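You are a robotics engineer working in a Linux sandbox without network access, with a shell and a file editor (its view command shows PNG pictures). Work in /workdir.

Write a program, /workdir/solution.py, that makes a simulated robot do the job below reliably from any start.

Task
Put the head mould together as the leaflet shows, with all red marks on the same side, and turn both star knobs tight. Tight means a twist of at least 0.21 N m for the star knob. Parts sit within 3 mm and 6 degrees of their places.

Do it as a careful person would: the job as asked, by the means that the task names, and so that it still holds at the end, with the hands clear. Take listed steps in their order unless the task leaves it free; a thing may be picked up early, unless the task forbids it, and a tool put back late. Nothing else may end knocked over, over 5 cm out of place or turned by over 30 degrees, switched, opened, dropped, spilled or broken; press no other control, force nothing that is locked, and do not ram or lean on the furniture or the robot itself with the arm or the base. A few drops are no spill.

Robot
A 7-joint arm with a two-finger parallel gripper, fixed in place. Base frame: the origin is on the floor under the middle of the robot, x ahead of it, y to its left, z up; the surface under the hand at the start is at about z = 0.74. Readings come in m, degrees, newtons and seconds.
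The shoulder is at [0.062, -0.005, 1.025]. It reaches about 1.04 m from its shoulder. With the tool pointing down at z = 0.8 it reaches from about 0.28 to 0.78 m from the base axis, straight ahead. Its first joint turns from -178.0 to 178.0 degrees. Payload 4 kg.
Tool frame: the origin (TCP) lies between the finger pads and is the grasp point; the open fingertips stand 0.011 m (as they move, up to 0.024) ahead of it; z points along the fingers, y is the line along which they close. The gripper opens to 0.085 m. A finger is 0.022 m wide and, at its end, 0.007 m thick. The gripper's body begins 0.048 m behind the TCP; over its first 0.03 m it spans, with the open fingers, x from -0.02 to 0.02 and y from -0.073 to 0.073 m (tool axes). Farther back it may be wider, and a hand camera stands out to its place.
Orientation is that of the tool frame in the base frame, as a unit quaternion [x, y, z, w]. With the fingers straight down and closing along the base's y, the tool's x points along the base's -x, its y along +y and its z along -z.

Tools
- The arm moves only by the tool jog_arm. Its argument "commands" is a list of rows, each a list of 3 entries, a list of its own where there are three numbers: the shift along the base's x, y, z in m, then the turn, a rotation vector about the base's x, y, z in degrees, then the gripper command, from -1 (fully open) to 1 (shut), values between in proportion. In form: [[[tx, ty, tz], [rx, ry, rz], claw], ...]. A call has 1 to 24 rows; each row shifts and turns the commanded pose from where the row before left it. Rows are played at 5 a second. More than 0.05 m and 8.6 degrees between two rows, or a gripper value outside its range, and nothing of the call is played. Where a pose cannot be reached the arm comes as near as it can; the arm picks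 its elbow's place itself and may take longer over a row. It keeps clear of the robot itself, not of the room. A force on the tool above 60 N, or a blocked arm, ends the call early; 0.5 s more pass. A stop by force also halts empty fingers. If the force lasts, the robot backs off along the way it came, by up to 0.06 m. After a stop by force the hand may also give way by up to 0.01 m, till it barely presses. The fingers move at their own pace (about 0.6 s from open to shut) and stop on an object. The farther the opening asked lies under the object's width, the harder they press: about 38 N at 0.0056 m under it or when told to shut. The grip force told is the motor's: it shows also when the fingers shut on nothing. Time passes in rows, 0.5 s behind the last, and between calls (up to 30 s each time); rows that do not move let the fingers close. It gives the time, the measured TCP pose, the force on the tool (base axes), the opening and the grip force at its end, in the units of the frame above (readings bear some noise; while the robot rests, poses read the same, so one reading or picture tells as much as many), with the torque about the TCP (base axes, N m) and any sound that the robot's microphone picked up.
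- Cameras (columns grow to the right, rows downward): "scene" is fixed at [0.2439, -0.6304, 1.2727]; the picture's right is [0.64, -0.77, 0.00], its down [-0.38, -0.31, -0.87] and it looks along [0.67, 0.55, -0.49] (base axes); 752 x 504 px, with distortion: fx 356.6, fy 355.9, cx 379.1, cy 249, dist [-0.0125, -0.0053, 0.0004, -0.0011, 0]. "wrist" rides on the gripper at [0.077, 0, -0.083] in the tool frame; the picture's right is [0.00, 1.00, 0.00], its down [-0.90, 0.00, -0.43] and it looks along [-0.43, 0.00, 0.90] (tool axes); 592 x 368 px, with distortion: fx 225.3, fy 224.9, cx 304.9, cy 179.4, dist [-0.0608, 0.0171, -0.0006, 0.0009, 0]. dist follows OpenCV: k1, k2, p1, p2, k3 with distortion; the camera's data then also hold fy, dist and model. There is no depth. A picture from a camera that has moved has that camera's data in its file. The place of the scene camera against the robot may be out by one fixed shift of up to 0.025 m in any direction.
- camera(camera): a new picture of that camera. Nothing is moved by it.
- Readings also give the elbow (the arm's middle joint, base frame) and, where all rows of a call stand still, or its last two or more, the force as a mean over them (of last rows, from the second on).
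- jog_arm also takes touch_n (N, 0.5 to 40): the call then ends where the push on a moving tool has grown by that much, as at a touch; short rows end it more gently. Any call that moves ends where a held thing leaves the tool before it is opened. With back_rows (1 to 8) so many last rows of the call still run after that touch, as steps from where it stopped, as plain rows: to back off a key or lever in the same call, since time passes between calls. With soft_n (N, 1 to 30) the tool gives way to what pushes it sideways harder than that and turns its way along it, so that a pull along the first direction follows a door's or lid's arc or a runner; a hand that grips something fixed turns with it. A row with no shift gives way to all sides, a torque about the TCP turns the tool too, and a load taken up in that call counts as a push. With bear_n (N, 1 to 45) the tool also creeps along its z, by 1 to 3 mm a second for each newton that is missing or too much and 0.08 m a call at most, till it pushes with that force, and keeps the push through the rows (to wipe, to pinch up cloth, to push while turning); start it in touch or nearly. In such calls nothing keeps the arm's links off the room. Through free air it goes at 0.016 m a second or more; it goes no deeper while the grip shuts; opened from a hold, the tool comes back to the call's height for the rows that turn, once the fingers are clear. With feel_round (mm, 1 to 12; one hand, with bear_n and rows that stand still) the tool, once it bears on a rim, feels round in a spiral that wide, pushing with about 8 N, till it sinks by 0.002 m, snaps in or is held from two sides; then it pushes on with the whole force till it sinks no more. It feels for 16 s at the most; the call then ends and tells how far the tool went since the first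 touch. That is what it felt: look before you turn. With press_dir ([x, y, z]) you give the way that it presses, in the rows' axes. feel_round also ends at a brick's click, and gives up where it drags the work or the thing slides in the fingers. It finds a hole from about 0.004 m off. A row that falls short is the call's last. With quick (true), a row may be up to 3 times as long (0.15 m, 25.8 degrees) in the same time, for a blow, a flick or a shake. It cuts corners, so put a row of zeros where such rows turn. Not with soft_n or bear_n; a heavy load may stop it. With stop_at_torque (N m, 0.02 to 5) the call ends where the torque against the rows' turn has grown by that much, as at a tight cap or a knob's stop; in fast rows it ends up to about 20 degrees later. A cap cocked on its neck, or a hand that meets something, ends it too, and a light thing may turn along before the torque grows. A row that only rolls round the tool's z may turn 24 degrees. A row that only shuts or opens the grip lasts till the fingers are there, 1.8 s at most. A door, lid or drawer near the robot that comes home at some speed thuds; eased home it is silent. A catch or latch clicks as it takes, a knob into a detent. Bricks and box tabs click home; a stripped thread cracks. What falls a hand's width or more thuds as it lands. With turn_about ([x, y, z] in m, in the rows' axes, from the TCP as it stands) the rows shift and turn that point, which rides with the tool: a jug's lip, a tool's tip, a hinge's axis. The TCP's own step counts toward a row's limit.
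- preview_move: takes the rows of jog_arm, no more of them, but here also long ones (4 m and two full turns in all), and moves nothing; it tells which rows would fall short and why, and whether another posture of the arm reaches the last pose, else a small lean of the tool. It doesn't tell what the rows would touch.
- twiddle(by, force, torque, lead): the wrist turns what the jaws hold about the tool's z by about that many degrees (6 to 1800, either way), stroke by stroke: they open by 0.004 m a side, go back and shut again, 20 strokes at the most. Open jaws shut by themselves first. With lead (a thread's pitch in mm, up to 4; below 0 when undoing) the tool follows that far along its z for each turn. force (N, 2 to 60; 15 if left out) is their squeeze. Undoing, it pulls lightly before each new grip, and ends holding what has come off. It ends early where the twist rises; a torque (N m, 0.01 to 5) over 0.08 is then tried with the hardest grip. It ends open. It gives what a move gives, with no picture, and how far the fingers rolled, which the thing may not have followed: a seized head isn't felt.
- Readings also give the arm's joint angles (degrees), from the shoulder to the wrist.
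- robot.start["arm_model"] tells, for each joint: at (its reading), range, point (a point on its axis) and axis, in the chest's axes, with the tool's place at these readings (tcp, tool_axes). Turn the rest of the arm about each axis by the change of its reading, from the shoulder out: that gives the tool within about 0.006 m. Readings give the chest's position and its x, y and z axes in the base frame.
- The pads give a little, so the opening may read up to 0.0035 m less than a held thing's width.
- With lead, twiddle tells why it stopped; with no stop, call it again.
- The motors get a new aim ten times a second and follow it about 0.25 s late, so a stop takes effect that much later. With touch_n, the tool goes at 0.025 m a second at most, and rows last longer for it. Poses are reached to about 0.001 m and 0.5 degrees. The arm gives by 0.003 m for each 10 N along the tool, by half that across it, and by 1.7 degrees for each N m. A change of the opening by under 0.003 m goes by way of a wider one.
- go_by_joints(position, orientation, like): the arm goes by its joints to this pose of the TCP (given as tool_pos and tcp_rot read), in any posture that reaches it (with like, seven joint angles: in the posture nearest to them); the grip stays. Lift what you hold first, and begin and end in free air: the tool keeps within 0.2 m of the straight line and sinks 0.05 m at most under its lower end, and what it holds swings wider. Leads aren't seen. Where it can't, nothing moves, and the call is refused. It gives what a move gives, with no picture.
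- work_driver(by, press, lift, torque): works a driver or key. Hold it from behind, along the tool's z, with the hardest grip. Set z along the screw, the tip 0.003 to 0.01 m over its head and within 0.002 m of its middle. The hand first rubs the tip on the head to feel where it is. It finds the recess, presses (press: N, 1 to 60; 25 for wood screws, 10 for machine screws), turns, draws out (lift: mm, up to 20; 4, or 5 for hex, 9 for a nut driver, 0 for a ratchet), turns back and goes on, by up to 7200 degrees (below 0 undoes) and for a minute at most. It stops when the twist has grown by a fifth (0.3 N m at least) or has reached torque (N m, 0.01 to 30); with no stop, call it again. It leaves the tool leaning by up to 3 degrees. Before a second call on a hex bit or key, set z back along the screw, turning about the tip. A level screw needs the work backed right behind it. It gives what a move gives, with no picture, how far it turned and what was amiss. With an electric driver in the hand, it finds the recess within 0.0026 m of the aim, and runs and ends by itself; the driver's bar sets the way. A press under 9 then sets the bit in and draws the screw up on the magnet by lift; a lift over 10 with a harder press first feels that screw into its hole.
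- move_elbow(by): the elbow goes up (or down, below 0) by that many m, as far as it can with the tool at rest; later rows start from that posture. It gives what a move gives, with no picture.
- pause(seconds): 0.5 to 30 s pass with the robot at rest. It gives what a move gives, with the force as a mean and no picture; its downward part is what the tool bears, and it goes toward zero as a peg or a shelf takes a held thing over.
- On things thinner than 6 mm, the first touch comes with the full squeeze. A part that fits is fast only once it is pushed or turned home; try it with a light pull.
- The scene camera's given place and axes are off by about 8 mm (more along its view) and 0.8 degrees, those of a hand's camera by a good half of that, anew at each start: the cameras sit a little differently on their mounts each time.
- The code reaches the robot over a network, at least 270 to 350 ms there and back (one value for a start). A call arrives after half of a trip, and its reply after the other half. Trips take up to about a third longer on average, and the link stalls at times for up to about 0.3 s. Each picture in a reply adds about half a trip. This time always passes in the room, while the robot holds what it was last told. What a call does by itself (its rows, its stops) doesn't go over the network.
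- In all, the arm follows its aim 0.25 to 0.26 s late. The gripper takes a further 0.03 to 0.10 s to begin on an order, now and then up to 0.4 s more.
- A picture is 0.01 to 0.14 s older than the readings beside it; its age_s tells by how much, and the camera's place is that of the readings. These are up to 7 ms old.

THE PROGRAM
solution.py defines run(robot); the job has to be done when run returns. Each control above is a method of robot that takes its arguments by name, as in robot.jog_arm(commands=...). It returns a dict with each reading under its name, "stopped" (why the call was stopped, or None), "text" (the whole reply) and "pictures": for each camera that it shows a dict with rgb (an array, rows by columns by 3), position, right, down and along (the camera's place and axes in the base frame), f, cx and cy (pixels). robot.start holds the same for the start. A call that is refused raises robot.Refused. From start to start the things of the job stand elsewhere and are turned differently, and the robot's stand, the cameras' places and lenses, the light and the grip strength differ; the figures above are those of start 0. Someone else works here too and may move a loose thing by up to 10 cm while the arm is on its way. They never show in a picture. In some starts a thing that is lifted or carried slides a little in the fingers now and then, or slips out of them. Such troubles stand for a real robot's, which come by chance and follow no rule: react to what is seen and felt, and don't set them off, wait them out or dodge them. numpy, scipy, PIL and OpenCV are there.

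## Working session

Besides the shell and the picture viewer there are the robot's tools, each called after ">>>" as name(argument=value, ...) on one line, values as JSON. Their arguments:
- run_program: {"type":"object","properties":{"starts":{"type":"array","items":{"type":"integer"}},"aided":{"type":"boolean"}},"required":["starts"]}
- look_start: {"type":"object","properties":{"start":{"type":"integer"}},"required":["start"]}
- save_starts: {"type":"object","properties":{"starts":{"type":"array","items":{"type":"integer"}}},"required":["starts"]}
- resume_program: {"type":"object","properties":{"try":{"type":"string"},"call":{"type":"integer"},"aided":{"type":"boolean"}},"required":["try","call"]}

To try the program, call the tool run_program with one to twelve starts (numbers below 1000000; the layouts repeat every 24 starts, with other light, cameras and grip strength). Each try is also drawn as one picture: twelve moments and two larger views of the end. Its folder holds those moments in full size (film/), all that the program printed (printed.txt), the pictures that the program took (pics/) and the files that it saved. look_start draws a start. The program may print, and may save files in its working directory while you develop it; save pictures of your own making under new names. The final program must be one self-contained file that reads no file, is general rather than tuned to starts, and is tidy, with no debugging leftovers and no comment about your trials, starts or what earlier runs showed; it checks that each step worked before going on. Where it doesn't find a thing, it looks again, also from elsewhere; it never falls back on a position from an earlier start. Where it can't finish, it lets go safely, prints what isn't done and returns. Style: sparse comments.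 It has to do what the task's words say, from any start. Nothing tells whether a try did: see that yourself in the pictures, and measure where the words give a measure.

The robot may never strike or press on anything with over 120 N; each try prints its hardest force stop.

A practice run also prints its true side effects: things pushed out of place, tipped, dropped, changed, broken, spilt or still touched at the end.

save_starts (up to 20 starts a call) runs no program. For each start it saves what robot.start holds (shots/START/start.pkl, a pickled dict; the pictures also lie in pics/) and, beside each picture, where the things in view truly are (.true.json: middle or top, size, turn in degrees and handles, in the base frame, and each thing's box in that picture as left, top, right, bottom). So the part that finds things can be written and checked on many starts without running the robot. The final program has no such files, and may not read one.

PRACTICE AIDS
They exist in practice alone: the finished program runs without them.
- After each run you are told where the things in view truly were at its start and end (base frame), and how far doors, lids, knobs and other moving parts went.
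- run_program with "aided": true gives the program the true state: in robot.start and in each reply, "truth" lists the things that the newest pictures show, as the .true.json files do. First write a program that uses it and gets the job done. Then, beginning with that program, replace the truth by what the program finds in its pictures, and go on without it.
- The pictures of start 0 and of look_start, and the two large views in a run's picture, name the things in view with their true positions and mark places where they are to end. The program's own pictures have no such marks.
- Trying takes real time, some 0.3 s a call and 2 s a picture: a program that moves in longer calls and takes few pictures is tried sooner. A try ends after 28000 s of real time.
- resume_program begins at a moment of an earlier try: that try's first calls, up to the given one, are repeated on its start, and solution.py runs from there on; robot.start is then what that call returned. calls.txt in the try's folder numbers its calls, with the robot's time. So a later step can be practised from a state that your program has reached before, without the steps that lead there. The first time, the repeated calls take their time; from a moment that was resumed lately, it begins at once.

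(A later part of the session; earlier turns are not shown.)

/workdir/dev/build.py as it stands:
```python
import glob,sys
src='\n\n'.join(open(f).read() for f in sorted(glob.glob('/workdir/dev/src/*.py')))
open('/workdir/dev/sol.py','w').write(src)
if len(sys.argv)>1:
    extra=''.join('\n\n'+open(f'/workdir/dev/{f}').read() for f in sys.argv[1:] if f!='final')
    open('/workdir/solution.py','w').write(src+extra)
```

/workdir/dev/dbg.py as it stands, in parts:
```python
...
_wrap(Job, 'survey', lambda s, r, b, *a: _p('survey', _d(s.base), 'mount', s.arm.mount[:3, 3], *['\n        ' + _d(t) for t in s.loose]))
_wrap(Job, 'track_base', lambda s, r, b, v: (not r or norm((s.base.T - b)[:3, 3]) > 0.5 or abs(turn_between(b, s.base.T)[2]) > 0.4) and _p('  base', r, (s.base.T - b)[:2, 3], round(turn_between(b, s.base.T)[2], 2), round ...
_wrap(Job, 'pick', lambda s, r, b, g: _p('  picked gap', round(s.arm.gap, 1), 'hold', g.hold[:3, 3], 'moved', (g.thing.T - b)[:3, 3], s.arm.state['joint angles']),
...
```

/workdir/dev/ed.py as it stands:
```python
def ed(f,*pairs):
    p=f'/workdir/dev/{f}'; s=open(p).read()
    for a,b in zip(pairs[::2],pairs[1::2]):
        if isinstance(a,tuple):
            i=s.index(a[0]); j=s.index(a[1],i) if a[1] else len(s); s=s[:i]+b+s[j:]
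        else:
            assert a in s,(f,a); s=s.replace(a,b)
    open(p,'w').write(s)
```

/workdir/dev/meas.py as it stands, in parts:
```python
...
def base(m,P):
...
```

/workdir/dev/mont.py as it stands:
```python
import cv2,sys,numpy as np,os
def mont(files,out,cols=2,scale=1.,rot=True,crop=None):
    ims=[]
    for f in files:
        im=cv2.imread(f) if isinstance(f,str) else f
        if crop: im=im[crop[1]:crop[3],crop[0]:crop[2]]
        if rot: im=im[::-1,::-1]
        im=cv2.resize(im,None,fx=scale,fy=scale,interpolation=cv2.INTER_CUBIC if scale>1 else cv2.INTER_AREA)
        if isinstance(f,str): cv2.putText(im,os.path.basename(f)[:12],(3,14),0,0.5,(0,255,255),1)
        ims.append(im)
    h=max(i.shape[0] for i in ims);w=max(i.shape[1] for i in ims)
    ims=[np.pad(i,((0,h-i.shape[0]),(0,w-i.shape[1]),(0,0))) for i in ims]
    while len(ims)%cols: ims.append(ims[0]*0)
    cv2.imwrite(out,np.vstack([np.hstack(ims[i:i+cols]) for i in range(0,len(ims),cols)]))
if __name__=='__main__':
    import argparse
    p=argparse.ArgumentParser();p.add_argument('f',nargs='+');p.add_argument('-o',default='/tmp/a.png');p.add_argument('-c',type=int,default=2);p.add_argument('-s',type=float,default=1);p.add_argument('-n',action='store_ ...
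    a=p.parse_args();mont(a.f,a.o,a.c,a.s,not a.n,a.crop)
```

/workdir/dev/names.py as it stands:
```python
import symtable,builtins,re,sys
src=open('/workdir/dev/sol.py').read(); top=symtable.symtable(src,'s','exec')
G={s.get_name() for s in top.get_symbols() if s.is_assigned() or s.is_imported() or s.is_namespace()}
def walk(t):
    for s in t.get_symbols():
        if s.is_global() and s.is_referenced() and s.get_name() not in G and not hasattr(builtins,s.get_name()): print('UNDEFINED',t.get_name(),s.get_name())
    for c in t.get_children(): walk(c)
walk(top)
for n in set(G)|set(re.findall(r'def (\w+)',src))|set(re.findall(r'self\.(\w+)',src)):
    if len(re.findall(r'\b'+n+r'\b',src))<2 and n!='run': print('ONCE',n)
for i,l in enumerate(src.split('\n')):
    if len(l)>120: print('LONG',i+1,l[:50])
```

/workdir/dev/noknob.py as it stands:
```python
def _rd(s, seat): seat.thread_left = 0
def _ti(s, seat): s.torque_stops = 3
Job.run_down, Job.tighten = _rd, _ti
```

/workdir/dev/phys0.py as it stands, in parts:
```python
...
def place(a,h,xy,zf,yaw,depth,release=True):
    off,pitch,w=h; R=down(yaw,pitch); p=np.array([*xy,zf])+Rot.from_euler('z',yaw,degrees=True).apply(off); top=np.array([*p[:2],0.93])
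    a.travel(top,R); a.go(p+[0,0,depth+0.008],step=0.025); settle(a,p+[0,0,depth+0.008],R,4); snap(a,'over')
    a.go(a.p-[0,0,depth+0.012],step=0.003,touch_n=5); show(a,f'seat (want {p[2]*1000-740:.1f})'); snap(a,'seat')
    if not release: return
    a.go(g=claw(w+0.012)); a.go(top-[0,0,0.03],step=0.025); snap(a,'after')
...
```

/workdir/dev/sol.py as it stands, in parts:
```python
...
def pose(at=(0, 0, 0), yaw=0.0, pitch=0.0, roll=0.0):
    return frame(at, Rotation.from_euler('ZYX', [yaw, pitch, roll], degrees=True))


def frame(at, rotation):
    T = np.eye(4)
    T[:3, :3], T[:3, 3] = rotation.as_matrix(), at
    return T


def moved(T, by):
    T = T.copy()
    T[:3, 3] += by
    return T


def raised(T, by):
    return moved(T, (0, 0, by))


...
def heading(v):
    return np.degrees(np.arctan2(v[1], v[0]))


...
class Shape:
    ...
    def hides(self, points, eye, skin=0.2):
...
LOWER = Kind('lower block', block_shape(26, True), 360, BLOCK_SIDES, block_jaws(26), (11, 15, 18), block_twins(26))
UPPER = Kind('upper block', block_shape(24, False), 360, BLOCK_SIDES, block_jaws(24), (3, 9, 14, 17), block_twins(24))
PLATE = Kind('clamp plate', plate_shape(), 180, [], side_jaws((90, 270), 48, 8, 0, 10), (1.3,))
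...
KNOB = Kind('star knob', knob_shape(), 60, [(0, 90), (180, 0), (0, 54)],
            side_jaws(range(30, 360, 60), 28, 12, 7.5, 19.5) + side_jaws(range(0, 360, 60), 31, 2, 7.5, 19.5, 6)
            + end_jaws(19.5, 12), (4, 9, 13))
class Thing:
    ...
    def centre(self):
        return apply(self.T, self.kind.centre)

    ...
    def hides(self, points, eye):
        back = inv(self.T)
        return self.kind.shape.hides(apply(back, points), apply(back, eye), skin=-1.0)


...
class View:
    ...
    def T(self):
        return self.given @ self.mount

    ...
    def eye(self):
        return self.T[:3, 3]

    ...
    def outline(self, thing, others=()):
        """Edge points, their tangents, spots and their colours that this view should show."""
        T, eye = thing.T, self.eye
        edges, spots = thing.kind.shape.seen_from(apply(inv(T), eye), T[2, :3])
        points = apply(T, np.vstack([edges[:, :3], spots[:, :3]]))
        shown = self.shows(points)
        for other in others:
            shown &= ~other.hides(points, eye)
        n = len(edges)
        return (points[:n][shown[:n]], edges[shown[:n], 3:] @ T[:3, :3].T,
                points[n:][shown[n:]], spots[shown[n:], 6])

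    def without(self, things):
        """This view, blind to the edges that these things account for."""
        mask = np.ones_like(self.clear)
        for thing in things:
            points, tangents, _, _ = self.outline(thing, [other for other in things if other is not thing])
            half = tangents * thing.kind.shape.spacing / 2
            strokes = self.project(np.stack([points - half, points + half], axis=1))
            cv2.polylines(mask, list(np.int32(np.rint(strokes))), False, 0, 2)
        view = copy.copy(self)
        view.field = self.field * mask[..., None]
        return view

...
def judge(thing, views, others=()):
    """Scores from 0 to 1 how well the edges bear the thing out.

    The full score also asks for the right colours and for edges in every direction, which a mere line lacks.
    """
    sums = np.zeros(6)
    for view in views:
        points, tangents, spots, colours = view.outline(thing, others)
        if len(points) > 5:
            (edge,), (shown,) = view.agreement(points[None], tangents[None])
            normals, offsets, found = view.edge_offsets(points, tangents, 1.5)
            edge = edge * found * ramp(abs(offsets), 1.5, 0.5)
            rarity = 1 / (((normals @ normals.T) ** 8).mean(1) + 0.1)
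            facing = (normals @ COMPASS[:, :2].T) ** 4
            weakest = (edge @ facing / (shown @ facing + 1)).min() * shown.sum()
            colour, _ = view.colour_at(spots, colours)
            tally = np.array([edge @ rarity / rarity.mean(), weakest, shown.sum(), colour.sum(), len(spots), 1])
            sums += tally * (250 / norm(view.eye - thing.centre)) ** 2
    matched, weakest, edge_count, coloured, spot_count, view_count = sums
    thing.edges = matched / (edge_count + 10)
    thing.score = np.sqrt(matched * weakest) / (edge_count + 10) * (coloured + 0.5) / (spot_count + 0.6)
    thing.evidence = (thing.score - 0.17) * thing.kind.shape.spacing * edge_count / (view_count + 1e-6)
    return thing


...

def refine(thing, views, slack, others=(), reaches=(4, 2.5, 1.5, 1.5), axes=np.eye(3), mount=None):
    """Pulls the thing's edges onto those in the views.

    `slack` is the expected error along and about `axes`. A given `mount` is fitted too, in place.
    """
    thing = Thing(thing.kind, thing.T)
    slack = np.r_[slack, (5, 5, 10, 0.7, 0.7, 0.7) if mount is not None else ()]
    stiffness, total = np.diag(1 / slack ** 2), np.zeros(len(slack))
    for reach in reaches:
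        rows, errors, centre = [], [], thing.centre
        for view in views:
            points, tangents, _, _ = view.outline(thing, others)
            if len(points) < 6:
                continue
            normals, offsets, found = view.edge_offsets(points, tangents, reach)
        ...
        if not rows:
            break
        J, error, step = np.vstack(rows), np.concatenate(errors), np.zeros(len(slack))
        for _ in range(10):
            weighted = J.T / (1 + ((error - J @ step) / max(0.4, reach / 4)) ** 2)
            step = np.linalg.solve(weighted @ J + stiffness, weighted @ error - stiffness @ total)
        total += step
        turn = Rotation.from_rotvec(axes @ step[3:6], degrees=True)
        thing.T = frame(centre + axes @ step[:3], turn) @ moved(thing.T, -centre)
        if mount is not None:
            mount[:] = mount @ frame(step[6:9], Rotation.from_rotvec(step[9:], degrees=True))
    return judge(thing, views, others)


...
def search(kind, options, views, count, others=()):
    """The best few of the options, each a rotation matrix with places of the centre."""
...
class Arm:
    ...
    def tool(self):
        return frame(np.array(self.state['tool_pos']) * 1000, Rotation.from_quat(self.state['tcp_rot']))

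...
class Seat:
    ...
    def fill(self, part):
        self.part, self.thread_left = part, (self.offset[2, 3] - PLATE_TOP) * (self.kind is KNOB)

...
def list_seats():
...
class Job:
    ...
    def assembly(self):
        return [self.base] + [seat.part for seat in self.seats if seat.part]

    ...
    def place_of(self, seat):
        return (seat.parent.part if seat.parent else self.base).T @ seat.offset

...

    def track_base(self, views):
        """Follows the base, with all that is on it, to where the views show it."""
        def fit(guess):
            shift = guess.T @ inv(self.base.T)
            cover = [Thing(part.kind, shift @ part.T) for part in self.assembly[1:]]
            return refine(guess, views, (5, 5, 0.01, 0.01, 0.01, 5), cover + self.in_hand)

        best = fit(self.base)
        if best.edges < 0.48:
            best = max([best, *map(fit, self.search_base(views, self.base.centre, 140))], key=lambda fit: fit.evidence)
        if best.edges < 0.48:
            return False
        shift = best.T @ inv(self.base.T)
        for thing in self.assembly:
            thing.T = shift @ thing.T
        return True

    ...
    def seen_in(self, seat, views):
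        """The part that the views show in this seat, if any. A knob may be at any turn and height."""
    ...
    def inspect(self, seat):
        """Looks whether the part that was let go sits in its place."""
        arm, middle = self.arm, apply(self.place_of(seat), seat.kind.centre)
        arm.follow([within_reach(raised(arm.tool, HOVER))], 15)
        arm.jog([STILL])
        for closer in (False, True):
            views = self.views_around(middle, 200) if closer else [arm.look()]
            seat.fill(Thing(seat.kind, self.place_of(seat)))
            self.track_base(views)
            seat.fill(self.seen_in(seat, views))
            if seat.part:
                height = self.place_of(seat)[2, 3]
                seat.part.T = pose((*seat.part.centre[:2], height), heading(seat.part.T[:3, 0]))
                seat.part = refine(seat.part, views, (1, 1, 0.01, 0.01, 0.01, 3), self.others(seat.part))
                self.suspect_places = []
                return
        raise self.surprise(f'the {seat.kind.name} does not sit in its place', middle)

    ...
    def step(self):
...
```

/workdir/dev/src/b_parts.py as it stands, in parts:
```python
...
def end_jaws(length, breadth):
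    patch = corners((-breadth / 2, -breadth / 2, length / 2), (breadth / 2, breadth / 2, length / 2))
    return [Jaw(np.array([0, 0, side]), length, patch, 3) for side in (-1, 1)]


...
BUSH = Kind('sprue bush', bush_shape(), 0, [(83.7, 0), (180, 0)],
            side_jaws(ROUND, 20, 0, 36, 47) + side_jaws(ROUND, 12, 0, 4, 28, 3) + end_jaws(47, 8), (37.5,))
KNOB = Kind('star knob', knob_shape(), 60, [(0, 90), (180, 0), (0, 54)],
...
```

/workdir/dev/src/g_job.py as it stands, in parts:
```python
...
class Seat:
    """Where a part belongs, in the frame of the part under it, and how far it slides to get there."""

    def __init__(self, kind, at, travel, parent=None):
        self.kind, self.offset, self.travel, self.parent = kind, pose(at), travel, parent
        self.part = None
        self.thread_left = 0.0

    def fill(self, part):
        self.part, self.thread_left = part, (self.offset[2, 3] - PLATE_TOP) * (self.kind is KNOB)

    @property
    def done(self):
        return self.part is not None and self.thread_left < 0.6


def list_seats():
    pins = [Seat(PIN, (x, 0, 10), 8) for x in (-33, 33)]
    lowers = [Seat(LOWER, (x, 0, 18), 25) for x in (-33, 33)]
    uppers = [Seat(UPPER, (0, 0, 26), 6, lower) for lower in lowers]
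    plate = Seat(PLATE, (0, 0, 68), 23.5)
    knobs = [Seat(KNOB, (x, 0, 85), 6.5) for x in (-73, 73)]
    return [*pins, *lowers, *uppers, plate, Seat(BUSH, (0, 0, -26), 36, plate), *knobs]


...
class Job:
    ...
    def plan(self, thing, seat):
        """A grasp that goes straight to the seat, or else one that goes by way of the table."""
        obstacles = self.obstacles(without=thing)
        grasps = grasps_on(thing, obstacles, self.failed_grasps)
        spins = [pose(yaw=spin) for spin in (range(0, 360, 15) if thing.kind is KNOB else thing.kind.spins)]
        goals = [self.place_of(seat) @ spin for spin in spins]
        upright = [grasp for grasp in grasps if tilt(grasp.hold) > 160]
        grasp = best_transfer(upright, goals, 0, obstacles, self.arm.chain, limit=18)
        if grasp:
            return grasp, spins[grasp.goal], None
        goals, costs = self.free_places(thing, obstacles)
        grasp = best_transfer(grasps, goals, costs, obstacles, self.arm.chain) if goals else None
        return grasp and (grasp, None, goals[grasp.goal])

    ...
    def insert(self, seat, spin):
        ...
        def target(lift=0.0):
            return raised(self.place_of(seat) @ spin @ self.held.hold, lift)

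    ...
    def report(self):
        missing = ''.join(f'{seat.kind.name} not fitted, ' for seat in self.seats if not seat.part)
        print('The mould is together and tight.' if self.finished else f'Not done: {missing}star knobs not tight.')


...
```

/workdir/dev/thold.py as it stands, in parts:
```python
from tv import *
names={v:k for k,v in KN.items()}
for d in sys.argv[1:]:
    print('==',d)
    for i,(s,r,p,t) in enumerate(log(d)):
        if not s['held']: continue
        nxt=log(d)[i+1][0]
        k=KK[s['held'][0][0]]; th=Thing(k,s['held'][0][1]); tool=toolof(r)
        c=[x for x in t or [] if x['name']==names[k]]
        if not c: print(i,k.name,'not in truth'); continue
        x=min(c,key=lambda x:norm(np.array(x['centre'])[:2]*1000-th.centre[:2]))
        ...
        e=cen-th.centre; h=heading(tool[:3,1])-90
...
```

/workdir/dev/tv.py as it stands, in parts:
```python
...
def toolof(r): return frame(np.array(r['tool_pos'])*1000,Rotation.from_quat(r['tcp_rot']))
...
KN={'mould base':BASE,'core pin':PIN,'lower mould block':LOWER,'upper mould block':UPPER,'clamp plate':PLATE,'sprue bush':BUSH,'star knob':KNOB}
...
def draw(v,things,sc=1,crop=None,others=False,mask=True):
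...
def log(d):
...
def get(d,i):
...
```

```bash
cd /workdir/dev; python3 build.py final; cat > t1.py <<'E'
from tv import *
ims=[]
for d,i in (('023_start116',38),('023_start97',42)):
    v=get(d,i); n=get(d,i+1)
    asm=[v.base]+[s for s in v.seats if s]; held=[Thing(n.held[0].kind, v.tool@inv(n.tool)@n.held[0].T)]
    for sl,re in (((5,5,.01,.01,.01,5),(4,2.5,1.5,1.5)),((5,5,.01,.01,.01,5),(2.5,1.5,1.5)),((.5,.5,.01,.01,.01,.5),(2.5,1.5,1.5)),((.5,.5,.01,.01,.01,.5),(1.5,1.5))):
        f=refine(v.base,[v],sl,asm[1:]+held,re); print(d,i,sl[0],re,(inv(v.base.T)@f.T)[:2,3],round(f.edges,2),round(f.score,2))
    ims.append(draw(v,asm+held,3,crop=120,others=True))
mont(ims,'/tmp/a.png',2)
E
./py t1.py
```

```text
023_start116 38 5 (4, 2.5, 1.5, 1.5) [-3.07 -0.14] 0.66 0.48
023_start116 38 5 (2.5, 1.5, 1.5) [ 0.46 -0.16] 0.84 0.78
023_start116 38 0.5 (2.5, 1.5, 1.5) [ 0.32 -0.14] 0.83 0.77
023_start116 38 0.5 (1.5, 1.5) [ 0.32 -0.14] 0.83 0.77
023_start97 42 5 (4, 2.5, 1.5, 1.5) [1.66 0.01] 0.65 0.51
023_start97 42 5 (2.5, 1.5, 1.5) [1.63 0.02] 0.64 0.43
023_start97 42 0.5 (2.5, 1.5, 1.5) [0.09 0.02] 0.55 0.23
023_start97 42 0.5 (1.5, 1.5) [0.09 0.02] 0.54 0.23
```

View /tmp/a.png

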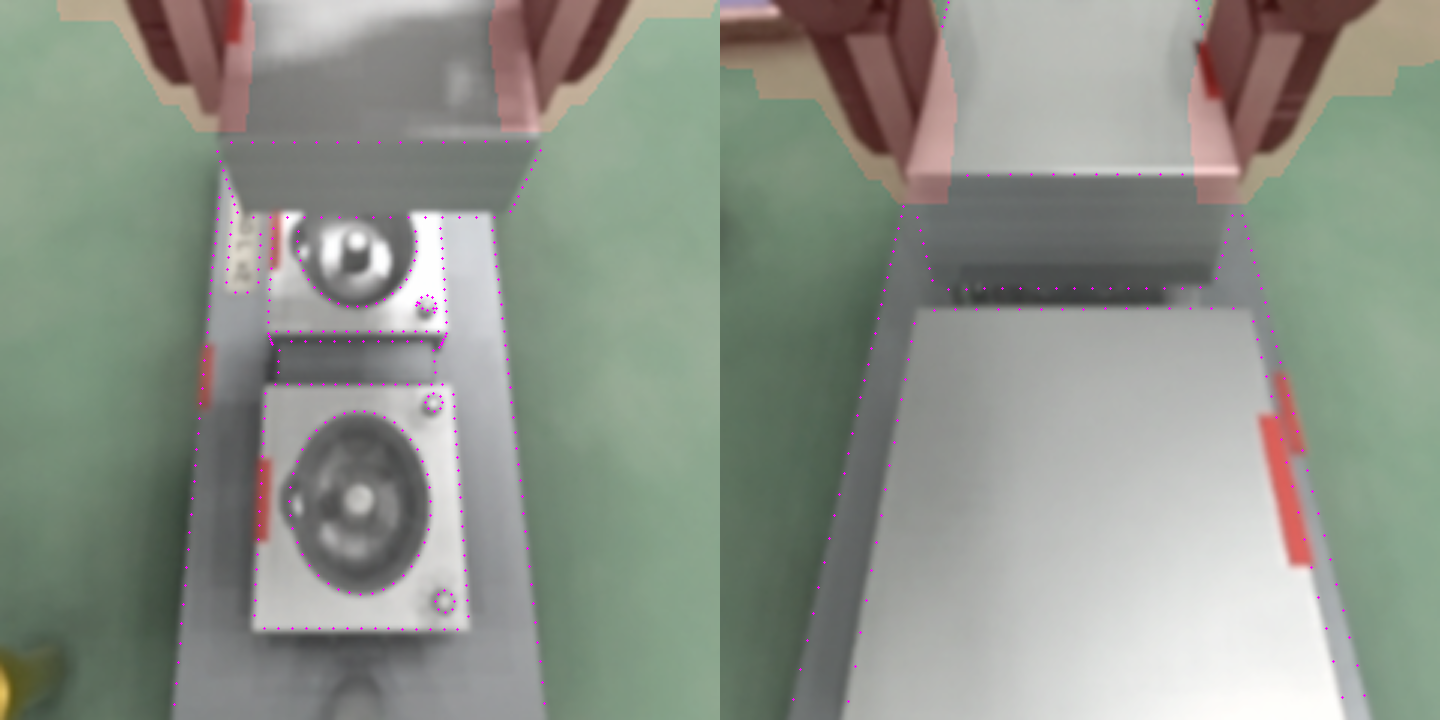

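```bash
cd /workdir/dev; cp sol.py sol_v1.py; cat > e1.py <<'E'
from ed import ed
ed('src/c_vision.py',
'''def refine(thing, views, slack, others=(), reaches=(4, 2.5, 1.5, 1.5), axes=np.eye(3), mount=None):
    """Pulls the thing's edges onto those in the views.

    `slack` is the expected error along and about `axes`. A given `mount` is fitted too, in place.
    """
    thing = Thing(thing.kind, thing.T)
''','''def refine(thing, views, slack, others=(), reaches=(4, 2.5, 1.5, 1.5), axes=np.eye(3), mount=None, riders=()):
    """Pulls the edges of the thing, and of the `riders` that are fixed to it, onto those in the views.

    `slack` is the expected error along and about `axes`. A given `mount` is fitted too, in place.
    """
    group = [Thing(member.kind, member.T) for member in (thing, *riders)]
    thing, others = group[0], [*others, *group]
''',
'''        for view in views:
            points, tangents, _, _ = view.outline(thing, others)
            if len(points) < 6:''','''        for view, member in itertools.product(views, group):
            points, tangents, _, _ = view.outline(member, others)
            if len(points) < 6:''',
'''        thing.T = frame(centre + axes @ step[:3], turn) @ moved(thing.T, -centre)
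''','''        for member in group:
            member.T = frame(centre + axes @ step[:3], turn) @ moved(member.T, -centre)
''',
'''        for other in others:
            shown &= ~other.hides(points, eye)
''','''        for other in others:
            if other is not thing:
                shown &= ~other.hides(points, eye)
''',
'''self.outline(thing, [other for other in things if other is not thing])''','''self.outline(thing, things)''')
ed('src/g_job.py',
'''    def track_base(self, views):
        """Follows the base, with all that is on it, to where the views show it."""
        def fit(guess):
            shift = guess.T @ inv(self.base.T)
            cover = [Thing(part.kind, shift @ part.T) for part in self.assembly[1:]]
            return refine(guess, views, (5, 5, 0.01, 0.01, 0.01, 5), cover + self.in_hand)

        best = fit(self.base)
''','''    def track_base(self, views, cover=()):
        """Follows the base, with all that is on it, to where the views show it."""
        def fit(guess, slack=5.0, reaches=(4, 2.5, 1.5, 1.5)):
            parts = [Thing(part.kind, guess.T @ inv(self.base.T) @ part.T) for part in self.assembly[1:]]
            knobs = [part for part in parts if part.kind is KNOB]
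            return refine(guess, views, (slack, slack, 0.01, 0.01, 0.01, slack), [*cover, *knobs, *self.in_hand],
                          reaches, riders=[part for part in parts if part not in knobs])

        near, far = fit(self.base, 0.5, (2, 1.5, 1.5)), fit(self.base)
        best = far if far.edges > near.edges + 0.1 else near
''',
'''            seat.fill(Thing(seat.kind, self.place_of(seat)))
            self.track_base(views)
''','''            self.track_base(views, [Thing(seat.kind, self.place_of(seat))])
''')
E
python3 e1.py; python3 build.py; cat > treplay.py <<'E'
import sys,importlib
S=importlib.import_module(sys.argv[1]); sys.modules['sol']=S
from tv import *
old=sys.argv[1]!='sol'
names={v:k for k,v in KN.items()}
class J(Job):
    in_hand=[]
    def __init__(s): s.seats=list_seats(); s.loose=[]; s.held=None
    def search_base(s,*a): return []
ALL=[];LO=[];fails=0
for d in sys.argv[2:]:
    j=J(); fresh=True; E=[]; out=[]
    for i,(s,r,p,t) in enumerate(log(d)[:-1]):
        tags=s['tags']
        if 'survey' in tags: fresh=True; continue
        if not set(tags)&{'insert','inspect','gauge_knob'}: continue
        v=get(d,i); n=log(d)[i+1]
        if fresh:
            j.base=v.base; j.level=v.base.T[2,3]; fresh=False
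            for a,b in zip(j.seats,v.seats): a.part=b
        for a,b in list(zip(j.seats,v.seats))[-2:]: a.part=b
        j.in_hand=v.held
        if v.held and n[0]['held']: j.in_hand=[Thing(v.held[0].kind,v.tool@inv(toolof(n[1]))@n[0]['held'][0][1])]
        if v.held and v.held[0].kind is PLATE and v.held[0].T[2,3]<840: continue
        seat=next((a for a in j.seats if not a.part),None)
        if 'inspect' in tags:
            if 'inspect' in log(d)[i-1][0]['tags']: continue
            g=Thing(seat.kind,j.place_of(seat))
            if old: seat.fill(g); ok=j.track_base([v])
            else: ok=j.track_base([v],[g])
            seat.fill(j.seen_in(seat,[v]))
            if seat.part:
                seat.part.T=pose((*seat.part.centre[:2],j.place_of(seat)[2,3]),heading(seat.part.T[:3,0]))
                seat.part=refine(seat.part,[v],(1,1,.01,.01,.01,3),j.others(seat.part))
            else: fresh=True; out.append(f'#{i} unseen')
        else: ok=j.track_base([v])
        fails+=not ok
        tb=[x for x in t if x['name']=='mould base']
        if tb: E.append((i,j.base.T[:2,:2].T@(j.base.T[:2,3]-np.array(tb[0]['centre'][:2])*1000)))
        if v.held and v.held[0].kind is UPPER and v.held[0].T[2,3]<800 and not log(d)[i-2][0]['held']:
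            lo=seat.parent.part; c=[np.array(x['centre'][:2])*1000-lo.centre[:2] for x in t if x['name']==names[LOWER]]
            if c: LO.append(pose(yaw=90-heading(v.tool[:3,1]))[:2,:2]@min(c,key=norm))
    e=np.array([x for _,x in E]); e-=np.median(e,0); ALL.append(e)
    print(d,e.std(0),out,[(i,x.round(1).tolist()) for (i,_),x in zip(E,e) if norm(x)>1.5][:5])
e=np.vstack(ALL); print('rms',e.std(0),'n>1.5',(norm(e,axis=1)>1.5).sum(),len(e),'fails',fails,'lower',np.mean(LO,0),np.std(LO,0),abs(np.array(LO)).max(0))
E
R=$(cd ../runs; ls -d 013_* 014_* 016_start0 016_start11 017_start15 017_start17 023_*); (./py treplay.py sol_v1 $R > /tmp/o1.txt &  ./py treplay.py sol $R > /tmp/o2.txt; wait); cat /tmp/o1.txt /tmp/o2.txt | cut -c1-170
```

```text
013_start10 [0.24 0.15] [] []
013_start19 [0.37 0.22] [] []
013_start3 [0.3  0.31] [] []
013_start5 [0.44 0.52] [] []
013_start10 [0.24 0.15] [] []
013_start19 [0.38 0.37] [] []
013_start3 [0.31 0.51] [] []
013_start5 [0.45 0.49] [] []Traceback (most recent call last):
  File "/workdir/dev/treplay.py", line 13, in <module>
    for i,(s,r,p,t) in enumerate(log(d)[:-1]):
                                 ~~~^^^
  File "/workdir/dev/tv.py", line 35, in log
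    if d not in _L: _L.clear(); _L[d]=pickle.load(open(f'/workdir/runs/{d}/log.pkl','rb'))
                                                  ~~~~^^^^^^^^^^^^^^^^^^^^^^^^^^^^^^^^^^^
FileNotFoundError: [Errno 2] No such file or directory: '/workdir/runs/014_start0/log.pkl'
Traceback (most recent call last):
  File "/workdir/dev/treplay.py", line 13, in <module>
    for i,(s,r,p,t) in enumerate(log(d)[:-1]):
                                 ~~~^^^
  File "/workdir/dev/tv.py", line 35, in log
    if d not in _L: _L.clear(); _L[d]=pickle.load(open(f'/workdir/runs/{d}/log.pkl','rb'))
                                                  ~~~~^^^^^^^^^^^^^^^^^^^^^^^^^^^^^^^^^^^
FileNotFoundError: [Errno 2] No such file or directory: '/workdir/runs/014_start0/log.pkl'
```

```bash
cd /workdir/dev; R=$(cd ../runs; ls -d {013_*,014_*,016_start0,016_start11,017_start15,017_start17,023_*}/log.pkl | cut -d/ -f1); echo $R > /tmp/R; (./py treplay.py sol_v1 $R > /tmp/o1.txt &  ./py treplay.py sol $R > /tmp/o2.txt; wait); cat /tmp/o1.txt /tmp/o2.txt | cut -c1-170
```

```text
013_start10 [0.24 0.15] [] []
013_start19 [0.37 0.22] [] []
013_start3 [0.3  0.31] [] []
013_start5 [0.44 0.52] [] []
014_start12 [0.27 0.17] [] []
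014_start13 [0.17 0.24] [] []
014_start4 [0.24 0.17] [] []
014_start6 [0.26 0.14] [] []
014_start8 [0.26 0.12] [] []
014_start9 [0.22 0.19] [] []
016_start0 [0.3  0.18] [] []
016_start11 [0.29 0.2 ] [] []
017_start15 [0.32 0.16] [] []
017_start17 [0.29 0.16] [] []
023_start116 [1.46 0.16] [] [(38, [-3.2, -0.0]), (39, [-2.9, -0.1]), (40, [-3.0, -0.2]), (41, [-2.8, -0.1]), (42, [-3.1, -0.1])]
023_start121 [0.46 0.18] [] []
023_start140 [0.25 0.21] [] []
023_start97 [0.63 0.23] [] [(42, [1.6, -0.0]), (43, [1.8, 0.0])]
rms [0.53 0.25] n>1.5 15 644 fails 3 lower [-0.55 -0.12] [0.83 0.45] [4.15 1.2 ]
013_start10 [0.24 0.15] [] []
013_start19 [0.38 0.37] [] []
013_start3 [0.31 0.51] [] []
013_start5 [0.45 0.49] [] []
014_start12 [0.36 0.18] [] []
014_start13 [0.2  0.21] [] []
014_start4 [0.2  0.16] [] []
014_start6 [0.18 0.16] [] []
014_start8 [0.15 0.12] [] []
014_start9 [0.21 0.18] [] []
016_start0 [0.22 0.16] [] []
016_start11 [0.24 0.2 ] [] []
017_start15 [0.3  0.15] [] []
017_start17 [0.21 0.16] [] []
023_start116 [0.23 0.19] [] []
023_start121 [0.44 0.17] [] []
023_start140 [0.23 0.22] [] []
023_start97 [0.34 0.18] [] []
rms [0.3  0.28] n>1.5 0 644 fails 4 lower [-0.27 -0.12] [0.41 0.44] [1.17 1.19]
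```

```bash
cd /workdir/dev; ./py thold.py $(cat /tmp/R) > /tmp/h.txt; python3 - <<'E'
import re
for l in open('/tmp/h.txt'):
    if l.startswith('=='): d=l.split()[1]; continue
    m=re.search(r'\[(.*)\]',l)
    if not m: continue
    e=[float(x) for x in m.group(1).split()]
    if sum(x*x for x in e)**.5>2.3: print(d,l.strip())
E
cd ../runs; grep -h "slipped" $(for r in $(cat /tmp/R); do echo $r/printed.txt; done) 018*/printed.txt 022*/printed.txt | sort | uniq -c
```

```text
013_start10 98 star  lean 16 true-est [-1.3 -0.4  2.3] h -0.5 z 100.0
013_start19 26 lower lean 0 true-est [ 0.4  0.  -3.3] h 1.0 z 105.0 dyaw 0.1
013_start19 36 upper lean 0 true-est [-0.5  0.5 -4.1] h 0.0 z 106.0 dyaw -0.3
013_start5 26 lower lean 0 true-est [ 0.2 -0.2 -4.6] h 0.0 z 104.0 dyaw 0.3
013_start5 191 star  lean 2 true-est [-0.5 -0.4  3.5] h 1.5 z 44.0
014_start12 39 upper lean 0 true-est [-0.6  0.1 -3.3] h 0.0 z 106.0 dyaw 0.2
014_start12 78 star  lean 16 true-est [ 2.5 -0.4  0.8] h 1.5 z 110.0
014_start12 79 star  lean 16 true-est [2.7 0.2 1.2] h 2.5 z 97.0
014_start12 80 star  lean 16 true-est [2.8 0.2 1. ] h 1.5 z 90.0
014_start12 81 star  lean 15 true-est [ 2.2 -0.1  1.2] h 1.5 z 97.0
014_start12 82 star  lean 16 true-est [ 2.9 -0.1  0.7] h 1.5 z 89.0
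014_start6 28 lower lean 0 true-est [ 0.3 -0.1 -3.4] h 0.0 z 107.0 dyaw -0.0
014_start6 48 upper lean 0 true-est [-0.2  0.1 -5.5] h 1.0 z 104.0 dyaw -0.3
014_start6 56 clamp lean 0 true-est [ 0.2 -0.2 -3.2] h 0.0 z 94.0
014_start6 60 sprue lean 1 true-est [-0.3  0.4 -5.4] h 0.0 z 91.0
014_start8 26 lower lean 0 true-est [-1.2  0.1 -3.5] h 0.0 z 106.0 dyaw 0.0
014_start8 46 lower lean 0 true-est [-0.2 -0.5 -4.8] h 1.0 z 104.0 dyaw 0.3
014_start9 16 core  lean 0 true-est [-0.4  0.3 -3.9] h 0.0 z 104.0
023_start116 33 lower lean 8 true-est [ 0.2 -0.4 -6.6] h 1.0 z 104.0 dyaw 0.3
023_start116 38 upper lean 0 true-est [-0.  -0.4 -3.2] h 0.0 z 107.0 dyaw -0.5
023_start97 50 clamp lean 1 true-est [-1.2 -0.2 -5.1] h -0.0 z 68.0
      3 Setback: the core pin slipped out of the fingers.
      2 Setback: the lower block slipped out of the fingers.
      4 Setback: the sprue bush slipped out of the fingers.
      1 Setback: the star knob slipped out of the fingers.
      1 Setback: the upper block slipped out of the fingers.
      1 Trying again: the lower block slipped out of the fingers.
      1 Trying again: the sprue bush slipped out of the fingers.
```

```bash
cd /workdir/dev; cat > e2.py <<'E'
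from ed import ed
ed('src/b_parts.py','end_jaws(47, 8), (37.5,))','end_jaws(47, 8), (32, 37.5))')
ed('src/g_job.py',
'''    """Where a part belongs, in the frame of the part under it, and how far it slides to get there."""

    def __init__(self, kind, at, travel, parent=None):
        self.kind, self.offset, self.travel, self.parent = kind, pose(at), travel, parent
''','''    """Where a part belongs, in the frame of the part under it.

    The hand guides it in over `travel`. It sinks the last `sink` by itself, where the fingers have no room.
    """

    def __init__(self, kind, at, travel, parent=None, sink=0.0):
        self.kind, self.offset, self.travel, self.parent, self.sink = kind, pose(at), travel, parent, sink
''',
'Seat(BUSH, (0, 0, -26), 36, plate)','Seat(BUSH, (0, 0, -26), 27, plate, sink=9)',
'''        goals = [self.place_of(seat) @ spin for spin in spins]''','''        goals = [raised(self.place_of(seat), seat.sink) @ spin for spin in spins]''',
'''            return raised(self.place_of(seat) @ spin @ self.held.hold, lift)''','''            return raised(self.place_of(seat) @ spin @ self.held.hold, seat.sink + lift)''')
E
python3 e2.py; python3 build.py dbg.py noknob.py; ./py names.py
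```

```text
(no output)
```

>>> run_program(starts=[240,241,243,245,248,260], aided=true)

```text
start 240: the program ran to its end; ended at 165 s after 79 calls; force stops 0; side effects: none; picture: runs/024_start240/film.png
truly, at the start (base frame, m): mould base middle [0.621, 0.038, 0.785], turned 84.0 degrees; core pin middle [0.669, -0.268, 0.76], turned -140.0 degrees; lower mould block middle [0.578, 0.321, 0.76], turned -95.0 degrees; upper mould block middle [0.674, 0.237, 0.756], turned 151.0 degrees; core pin middle [0.673, -0.203, 0.76], turned 71.0 degrees; lower mould block middle [0.582, 0.237, 0.76], turned -79.0 degrees; upper mould block middle [0.805, 0.195, 0.752], turned 19.0 degrees; clamp plate middle [0.78, 0.029, 0.745], turned -90.0 degrees; sprue bush middle [0.531, -0.115, 0.763], turned -88.0 degrees; star knob middle [0.528, 0.119, 0.75], turned 128.0 degrees; star knob middle [0.497, 0.033, 0.75], turned -21.0 degrees; pin tray middle [0.655, -0.197, 0.748], turned -94.0 degrees
truly, at the end (base frame, m): mould base middle [0.621, 0.038, 0.785], turned 84.0 degrees; core pin middle [0.669, -0.268, 0.76], turned -140.0 degrees; lower mould block middle [0.578, 0.321, 0.76], turned -95.0 degrees; upper mould block middle [0.674, 0.237, 0.756], turned 151.0 degrees; core pin middle [0.618, 0.006, 0.766], turned 66.0 degrees; lower mould block middle [0.582, 0.237, 0.76], turned -79.0 degrees; upper mould block middle [0.805, 0.195, 0.752], turned 19.0 degrees; clamp plate middle [0.78, 0.029, 0.745], turned -90.0 degrees; sprue bush middle [0.531, -0.115, 0.763], turned -88.0 degrees; star knob middle [0.528, 0.119, 0.75], turned 128.0 degrees; star knob middle [0.497, 0.033, 0.75], turned -21.0 degrees; pin tray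 middle [0.655, -0.197, 0.748], turned -94.0 degrees; drilled block middle [0.8, -0.11, 0.75], turned -90.0 degrees; block tray middle [0.62, 0.281, 0.748], turned -87.0 degrees; leaflet middle [0.957, 0.087, 0.873], turned -89.0 degrees
Not done: core pin not fitted, core pin not fitted, lower block not fitted, lower block not fitted, upper block not fitted, upper block not fitted, clamp plate not fitted, sprue bush not fitted, star knob not fitted, star knob not fitted, star knobs not tight.
CRASH

start 241: the program ran to its end; ended at 173 s after 79 calls; force stops 0; side effects: none; picture: runs/024_start241/film.png
truly, at the start (base frame, m): mould base middle [0.461, 0.088, 0.785], turned -96.0 degrees; core pin middle [0.749, -0.047, 0.756], turned -74.0 degrees; lower mould block middle [0.58, 0.347, 0.76], turned -98.0 degrees; upper mould block middle [0.764, 0.201, 0.752], turned -21.0 degrees; core pin middle [0.447, -0.347, 0.756], turned -131.0 degrees; lower mould block middle [0.58, 0.263, 0.76], turned -82.0 degrees; upper mould block middle [0.442, 0.232, 0.752], turned 48.0 degrees; clamp plate middle [0.685, 0.05, 0.745], turned -93.0 degrees; sprue bush middle [0.793, -0.071, 0.763], turned -179.0 degrees; star knob middle [0.568, 0.006, 0.75], turned -11.0 degrees; star knob middle [0.745, -0.215, 0.75], turned 132.0 degrees; pin tray middle [0.61, -0.2, 0.748], turned -90.0 degrees; drilled block middle [0.75, -0.11, 0.75], turned -90.0 degrees
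truly, at the end (base frame, m): mould base middle [0.461, 0.088, 0.785], turned -96.0 degrees; core pin middle [0.749, -0.047, 0.756], turned -74.0 degrees; lower mould block middle [0.58, 0.347, 0.76], turned -98.0 degrees; upper mould block middle [0.764, 0.201, 0.752], turned -21.0 degrees; core pin middle [0.465, 0.121, 0.766], turned 103.0 degrees; lower mould block middle [0.58, 0.263, 0.76], turned -82.0 degrees; upper mould block middle [0.442, 0.232, 0.752], turned 48.0 degrees; clamp plate middle [0.685, 0.05, 0.745], turned -93.0 degrees; sprue bush middle [0.793, -0.071, 0.763], turned -179.0 degrees; star knob middle [0.568, 0.006, 0.75], turned -11.0 degrees; star knob middle [0.745, -0.215, 0.75], turned 132.0 degrees; block tray middle [0.62, 0.305, 0.748], turned -90.0 degrees; pin tray middle [0.61, -0.2, 0.748], turned -90.0 degrees; drilled block middle [0.75, -0.11, 0.75], turned -90.0 degrees
Not done: core pin not fitted, core pin not fitted, lower block not fitted, lower block not fitted, upper block not fitted, upper block not fitted, clamp plate not fitted, sprue bush not fitted, star knob not fitted, star knob not fitted, star knobs not tight.
CRASH

start 243: the program ran to its end; ended at 167 s after 78 calls; force stops 0; side effects: none; picture: runs/024_start243/film.png
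truly, at the start (base frame, m): mould base middle [0.523, -0.066, 0.785], turned 100.0 degrees; core pin middle [0.619, -0.021, 0.756], turned 14.0 degrees; lower mould block middle [0.58, 0.299, 0.76], turned -108.0 degrees; upper mould block middle [0.565, 0.4, 0.752], turned 20.0 degrees; core pin middle [0.665, -0.403, 0.756], turned 100.0 degrees; lower mould block middle [0.566, 0.216, 0.76], turned -92.0 degrees; upper mould block middle [0.505, 0.082, 0.752], turned -155.0 degrees; clamp plate middle [0.69, -0.068, 0.745], turned -102.0 degrees; sprue bush middle [0.756, -0.376, 0.763], turned -105.0 degrees; star knob middle [0.557, -0.309, 0.754], turned -54.0 degrees; star knob middle [0.354, -0.174, 0.75], turned -77.0 degrees; pin tray middle [0.612, -0.298, 0.748], turned -90.0 degrees; drilled block middle [0.75, -0.21, 0.75], turned -90.0 degrees
truly, at the end (base frame, m): mould base middle [0.523, -0.066, 0.785], turned 100.0 degrees; core pin middle [0.529, -0.098, 0.766], turned -156.0 degrees; lower mould block middle [0.58, 0.299, 0.76], turned -108.0 degrees; upper mould block middle [0.565, 0.4, 0.752], turned 20.0 degrees; core pin middle [0.665, -0.403, 0.756], turned 100.0 degrees; lower mould block middle [0.566, 0.216, 0.76], turned -92.0 degrees; upper mould block middle [0.505, 0.082, 0.752], turned -155.0 degrees; clamp plate middle [0.69, -0.068, 0.745], turned -102.0 degrees; sprue bush middle [0.756, -0.376, 0.763], turned -105.0 degrees; star knob middle [0.557, -0.309, 0.754], turned -54.0 degrees; star knob middle [0.354, -0.174, 0.75], turned -77.0 degrees; pin tray middle [0.612, -0.298, 0.748], turned -90.0 degrees; drilled block middle [0.75, -0.21, 0.75], turned -90.0 degrees; leaflet middle [0.899, -0.044, 0.873], turned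 -95.0 degrees; block tray middle [0.612, 0.251, 0.748], turned -100.0 degrees
Not done: core pin not fitted, core pin not fitted, lower block not fitted, lower block not fitted, upper block not fitted, upper block not fitted, clamp plate not fitted, sprue bush not fitted, star knob not fitted, star knob not fitted, star knobs not tight.
CRASH

start 245: the program ran to its end; ended at 156 s after 74 calls; force stops 0; side effects: none; picture: runs/024_start245/film.png
truly, at the start (base frame, m): mould base middle [0.513, 0.01, 0.785], turned -103.0 degrees; core pin middle [0.814, -0.27, 0.756], turned 50.0 degrees; lower mould block middle [0.451, 0.292, 0.76], turned -98.0 degrees; upper mould block middle [0.537, 0.235, 0.756], turned -29.0 degrees; core pin middle [0.691, -0.335, 0.76], turned 149.0 degrees; lower mould block middle [0.451, 0.208, 0.76], turned -82.0 degrees; upper mould block middle [0.702, 0.202, 0.752], turned 108.0 degrees; clamp plate middle [0.699, 0.025, 0.745], turned -110.0 degrees; sprue bush middle [0.626, -0.129, 0.763], turned 69.0 degrees; star knob middle [0.759, -0.107, 0.75], turned 1.0 degrees; star knob middle [0.466, -0.146, 0.75], turned 42.0 degrees; pin tray middle [0.622, -0.277, 0.748], turned -90.0 degrees; drilled block middle [0.75, -0.16, 0.75], turned -90.0 degrees
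truly, at the end (base frame, m): mould base middle [0.513, 0.01, 0.785], turned -103.0 degrees; core pin middle [0.814, -0.27, 0.756], turned 50.0 degrees; lower mould block middle [0.451, 0.292, 0.76], turned -98.0 degrees; upper mould block middle [0.537, 0.235, 0.756], turned -29.0 degrees; core pin middle [0.52, 0.043, 0.766], turned -103.0 degrees; lower mould block middle [0.451, 0.208, 0.76], turned -82.0 degrees; upper mould block middle [0.702, 0.202, 0.752], turned 108.0 degrees; clamp plate middle [0.699, 0.025, 0.745], turned -110.0 degrees; star knob middle [0.759, -0.107, 0.75], turned 1.0 degrees; star knob middle [0.466, -0.146, 0.75], turned 42.0 degrees; block tray middle [0.491, 0.25, 0.748], turned -90.0 degrees; drilled block middle [0.75, -0.16, 0.75], turned -90.0 degrees; pin tray middle [0.622, -0.277, 0.748], turned -90.0 degrees; leaflet middle [0.919, 0.0, 0.873], turned -90.0 degrees
Not done: core pin not fitted, core pin not fitted, lower block not fitted, lower block not fitted, upper block not fitted, upper block not fitted, clamp plate not fitted, sprue bush not fitted, star knob not fitted, star knob not fitted, star knobs not tight.
CRASH

start 248: the program ran to its end; ended at 164 s after 78 calls; force stops 0; side effects: none; picture: runs/024_start248/film.png
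truly, at the start (base frame, m): mould base middle [0.491, 0.048, 0.785], turned -159.0 degrees; core pin middle [0.631, 0.154, 0.756], turned 85.0 degrees; lower mould block middle [0.58, 0.347, 0.76], turned -98.0 degrees; upper mould block middle [0.354, 0.256, 0.752], turned 155.0 degrees; core pin middle [0.575, -0.07, 0.756], turned -75.0 degrees; lower mould block middle [0.399, 0.164, 0.756], turned -1.0 degrees; upper mould block middle [0.766, 0.254, 0.752], turned 56.0 degrees; clamp plate middle [0.665, 0.038, 0.745], turned -85.0 degrees; sprue bush middle [0.779, 0.043, 0.763], turned 180.0 degrees; star knob middle [0.797, -0.226, 0.75], turned -164.0 degrees; star knob middle [0.636, -0.342, 0.75], turned 94.0 degrees; pin tray middle [0.61, -0.2, 0.748], turned -90.0 degrees
truly, at the end (base frame, m): mould base middle [0.491, 0.048, 0.785], turned -159.0 degrees; core pin middle [0.631, 0.154, 0.756], turned 85.0 degrees; lower mould block middle [0.58, 0.347, 0.76], turned -98.0 degrees; upper mould block middle [0.354, 0.256, 0.752], turned 155.0 degrees; core pin middle [0.521, 0.059, 0.766], turned -144.0 degrees; lower mould block middle [0.399, 0.164, 0.756], turned -1.0 degrees; upper mould block middle [0.766, 0.254, 0.752], turned 56.0 degrees; clamp plate middle [0.665, 0.038, 0.745], turned -85.0 degrees; sprue bush middle [0.779, 0.043, 0.763], turned 180.0 degrees; star knob middle [0.797, -0.226, 0.75], turned -164.0 degrees; block tray middle [0.62, 0.305, 0.748], turned -90.0 degrees; pin tray middle [0.61, -0.2, 0.748], turned -90.0 degrees; drilled block middle [0.75, -0.11, 0.75], turned -90.0 degrees; leaflet middle [0.919, 0.05, 0.873], turned -90.0 degrees
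Not done: core pin not fitted, core pin not fitted, lower block not fitted, lower block not fitted, upper block not fitted, upper block not fitted, clamp plate not fitted, sprue bush not fitted, star knob not fitted, star knob not fitted, star knobs not tight.
CRASH

start 260: the program ran to its end; ended at 166 s after 76 calls; force stops 0; side effects: none; picture: runs/024_start260/film.png
truly, at the start (base frame, m): mould base middle [0.587, -0.034, 0.785], turned -5.0 degrees; core pin middle [0.611, -0.284, 0.76], turned 141.0 degrees; lower mould block middle [0.671, 0.297, 0.76], turned -90.0 degrees; upper mould block middle [0.453, 0.081, 0.752], turned 119.0 degrees; core pin middle [0.48, -0.22, 0.756], turned -56.0 degrees; lower mould block middle [0.682, 0.214, 0.76], turned -74.0 degrees; upper mould block middle [0.807, 0.023, 0.752], turned 176.0 degrees; clamp plate middle [0.735, 0.0, 0.745], turned -93.0 degrees; sprue bush middle [0.651, -0.122, 0.763], turned -162.0 degrees; star knob middle [0.423, -0.255, 0.75], turned 141.0 degrees; star knob middle [0.596, -0.434, 0.75], turned 70.0 degrees; pin tray middle [0.66, -0.25, 0.748], turned -90.0 degrees; drilled block middle [0.8, -0.16, 0.75], turned -90.0 degrees
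truly, at the end (base frame, m): mould base middle [0.587, -0.034, 0.785], turned -5.0 degrees; core pin middle [0.611, -0.284, 0.76], turned 141.0 degrees; lower mould block middle [0.671, 0.297, 0.76], turned -90.0 degrees; upper mould block middle [0.453, 0.081, 0.752], turned 119.0 degrees; core pin middle [0.555, -0.031, 0.766], turned 73.0 degrees; lower mould block middle [0.682, 0.214, 0.76], turned -74.0 degrees; upper mould block middle [0.807, 0.023, 0.752], turned 176.0 degrees; clamp plate middle [0.735, 0.0, 0.745], turned -93.0 degrees; sprue bush middle [0.651, -0.122, 0.763], turned -162.0 degrees; star knob middle [0.423, -0.255, 0.75], turned 141.0 degrees; star knob middle [0.596, -0.434, 0.75], turned 70.0 degrees; pin tray middle [0.66, -0.25, 0.748], turned -90.0 degrees; drilled block middle [0.8, -0.16, 0.75], turned -90.0 degrees; block tray middle [0.716, 0.261, 0.748], turned -82.0 degrees; leaflet middle [0.959, 0.044, 0.873], turned -88.0 degrees
Not done: core pin not fitted, core pin not fitted, lower block not fitted, lower block not fitted, upper block not fitted, upper block not fitted, clamp plate not fitted, sprue bush not fitted, star knob not fitted, star knob not fitted, star knobs not tight.
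CRASH
```

```bash
cd /workdir/dev; tail -8 ../runs/024_start240/dbg.txt | cut -c1-160
```

```text
    self.track_base(views, [Thing(seat.kind, self.place_of(seat))])
    ~~~~~~~~~~~~~~~^^^^^^^^^^^^^^^^^^^^^^^^^^^^^^^^^^^^^^^^^^^^^^^^
  File "solution.py", line 1711, in g
    b = before(self, *a, **k) if before else None
        ~~~~~~^^^^^^^^^^^^^^^
TypeError: <lambda>() takes 2 positional arguments but 3 were given

 165.1   259 #18 END
```

```bash
cd /workdir/dev; sed -i "s/_wrap(Job, 'track_base', lambda s, r, b, v:/_wrap(Job, 'track_base', lambda s, r, b, v, *a:/; s/lambda s, v: s.base.T.copy())/lambda s, *a: s.base.T.copy())/" dbg.py; grep -n track_base dbg.py | cut -c1-80; cat > e3.py <<'E'
from ed import ed
ed('src/g_job.py',
'''        missing = ''.join(f'{seat.kind.name} not fitted, ' for seat in self.seats if not seat.part)
        print('The mould is together and tight.' if self.finished else f'Not done: {missing}star knobs not tight.')
''','''        unfitted = collections.Counter(seat.kind.name for seat in self.seats if not seat.part)
        undone = [f'{count} x {name} not fitted' for name, count in unfitted.items()] + ['star knobs not tight']
        print('The mould is together and tight.' if self.finished else f'Not done: {", ".join(undone)}.')
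''')
E
python3 e3.py; python3 build.py dbg.py noknob.py; ./py names.py
```

```text
36:_wrap(Job, 'track_base', lambda s, r, b, v, *a: (not r or norm((s.base.T - b)
```

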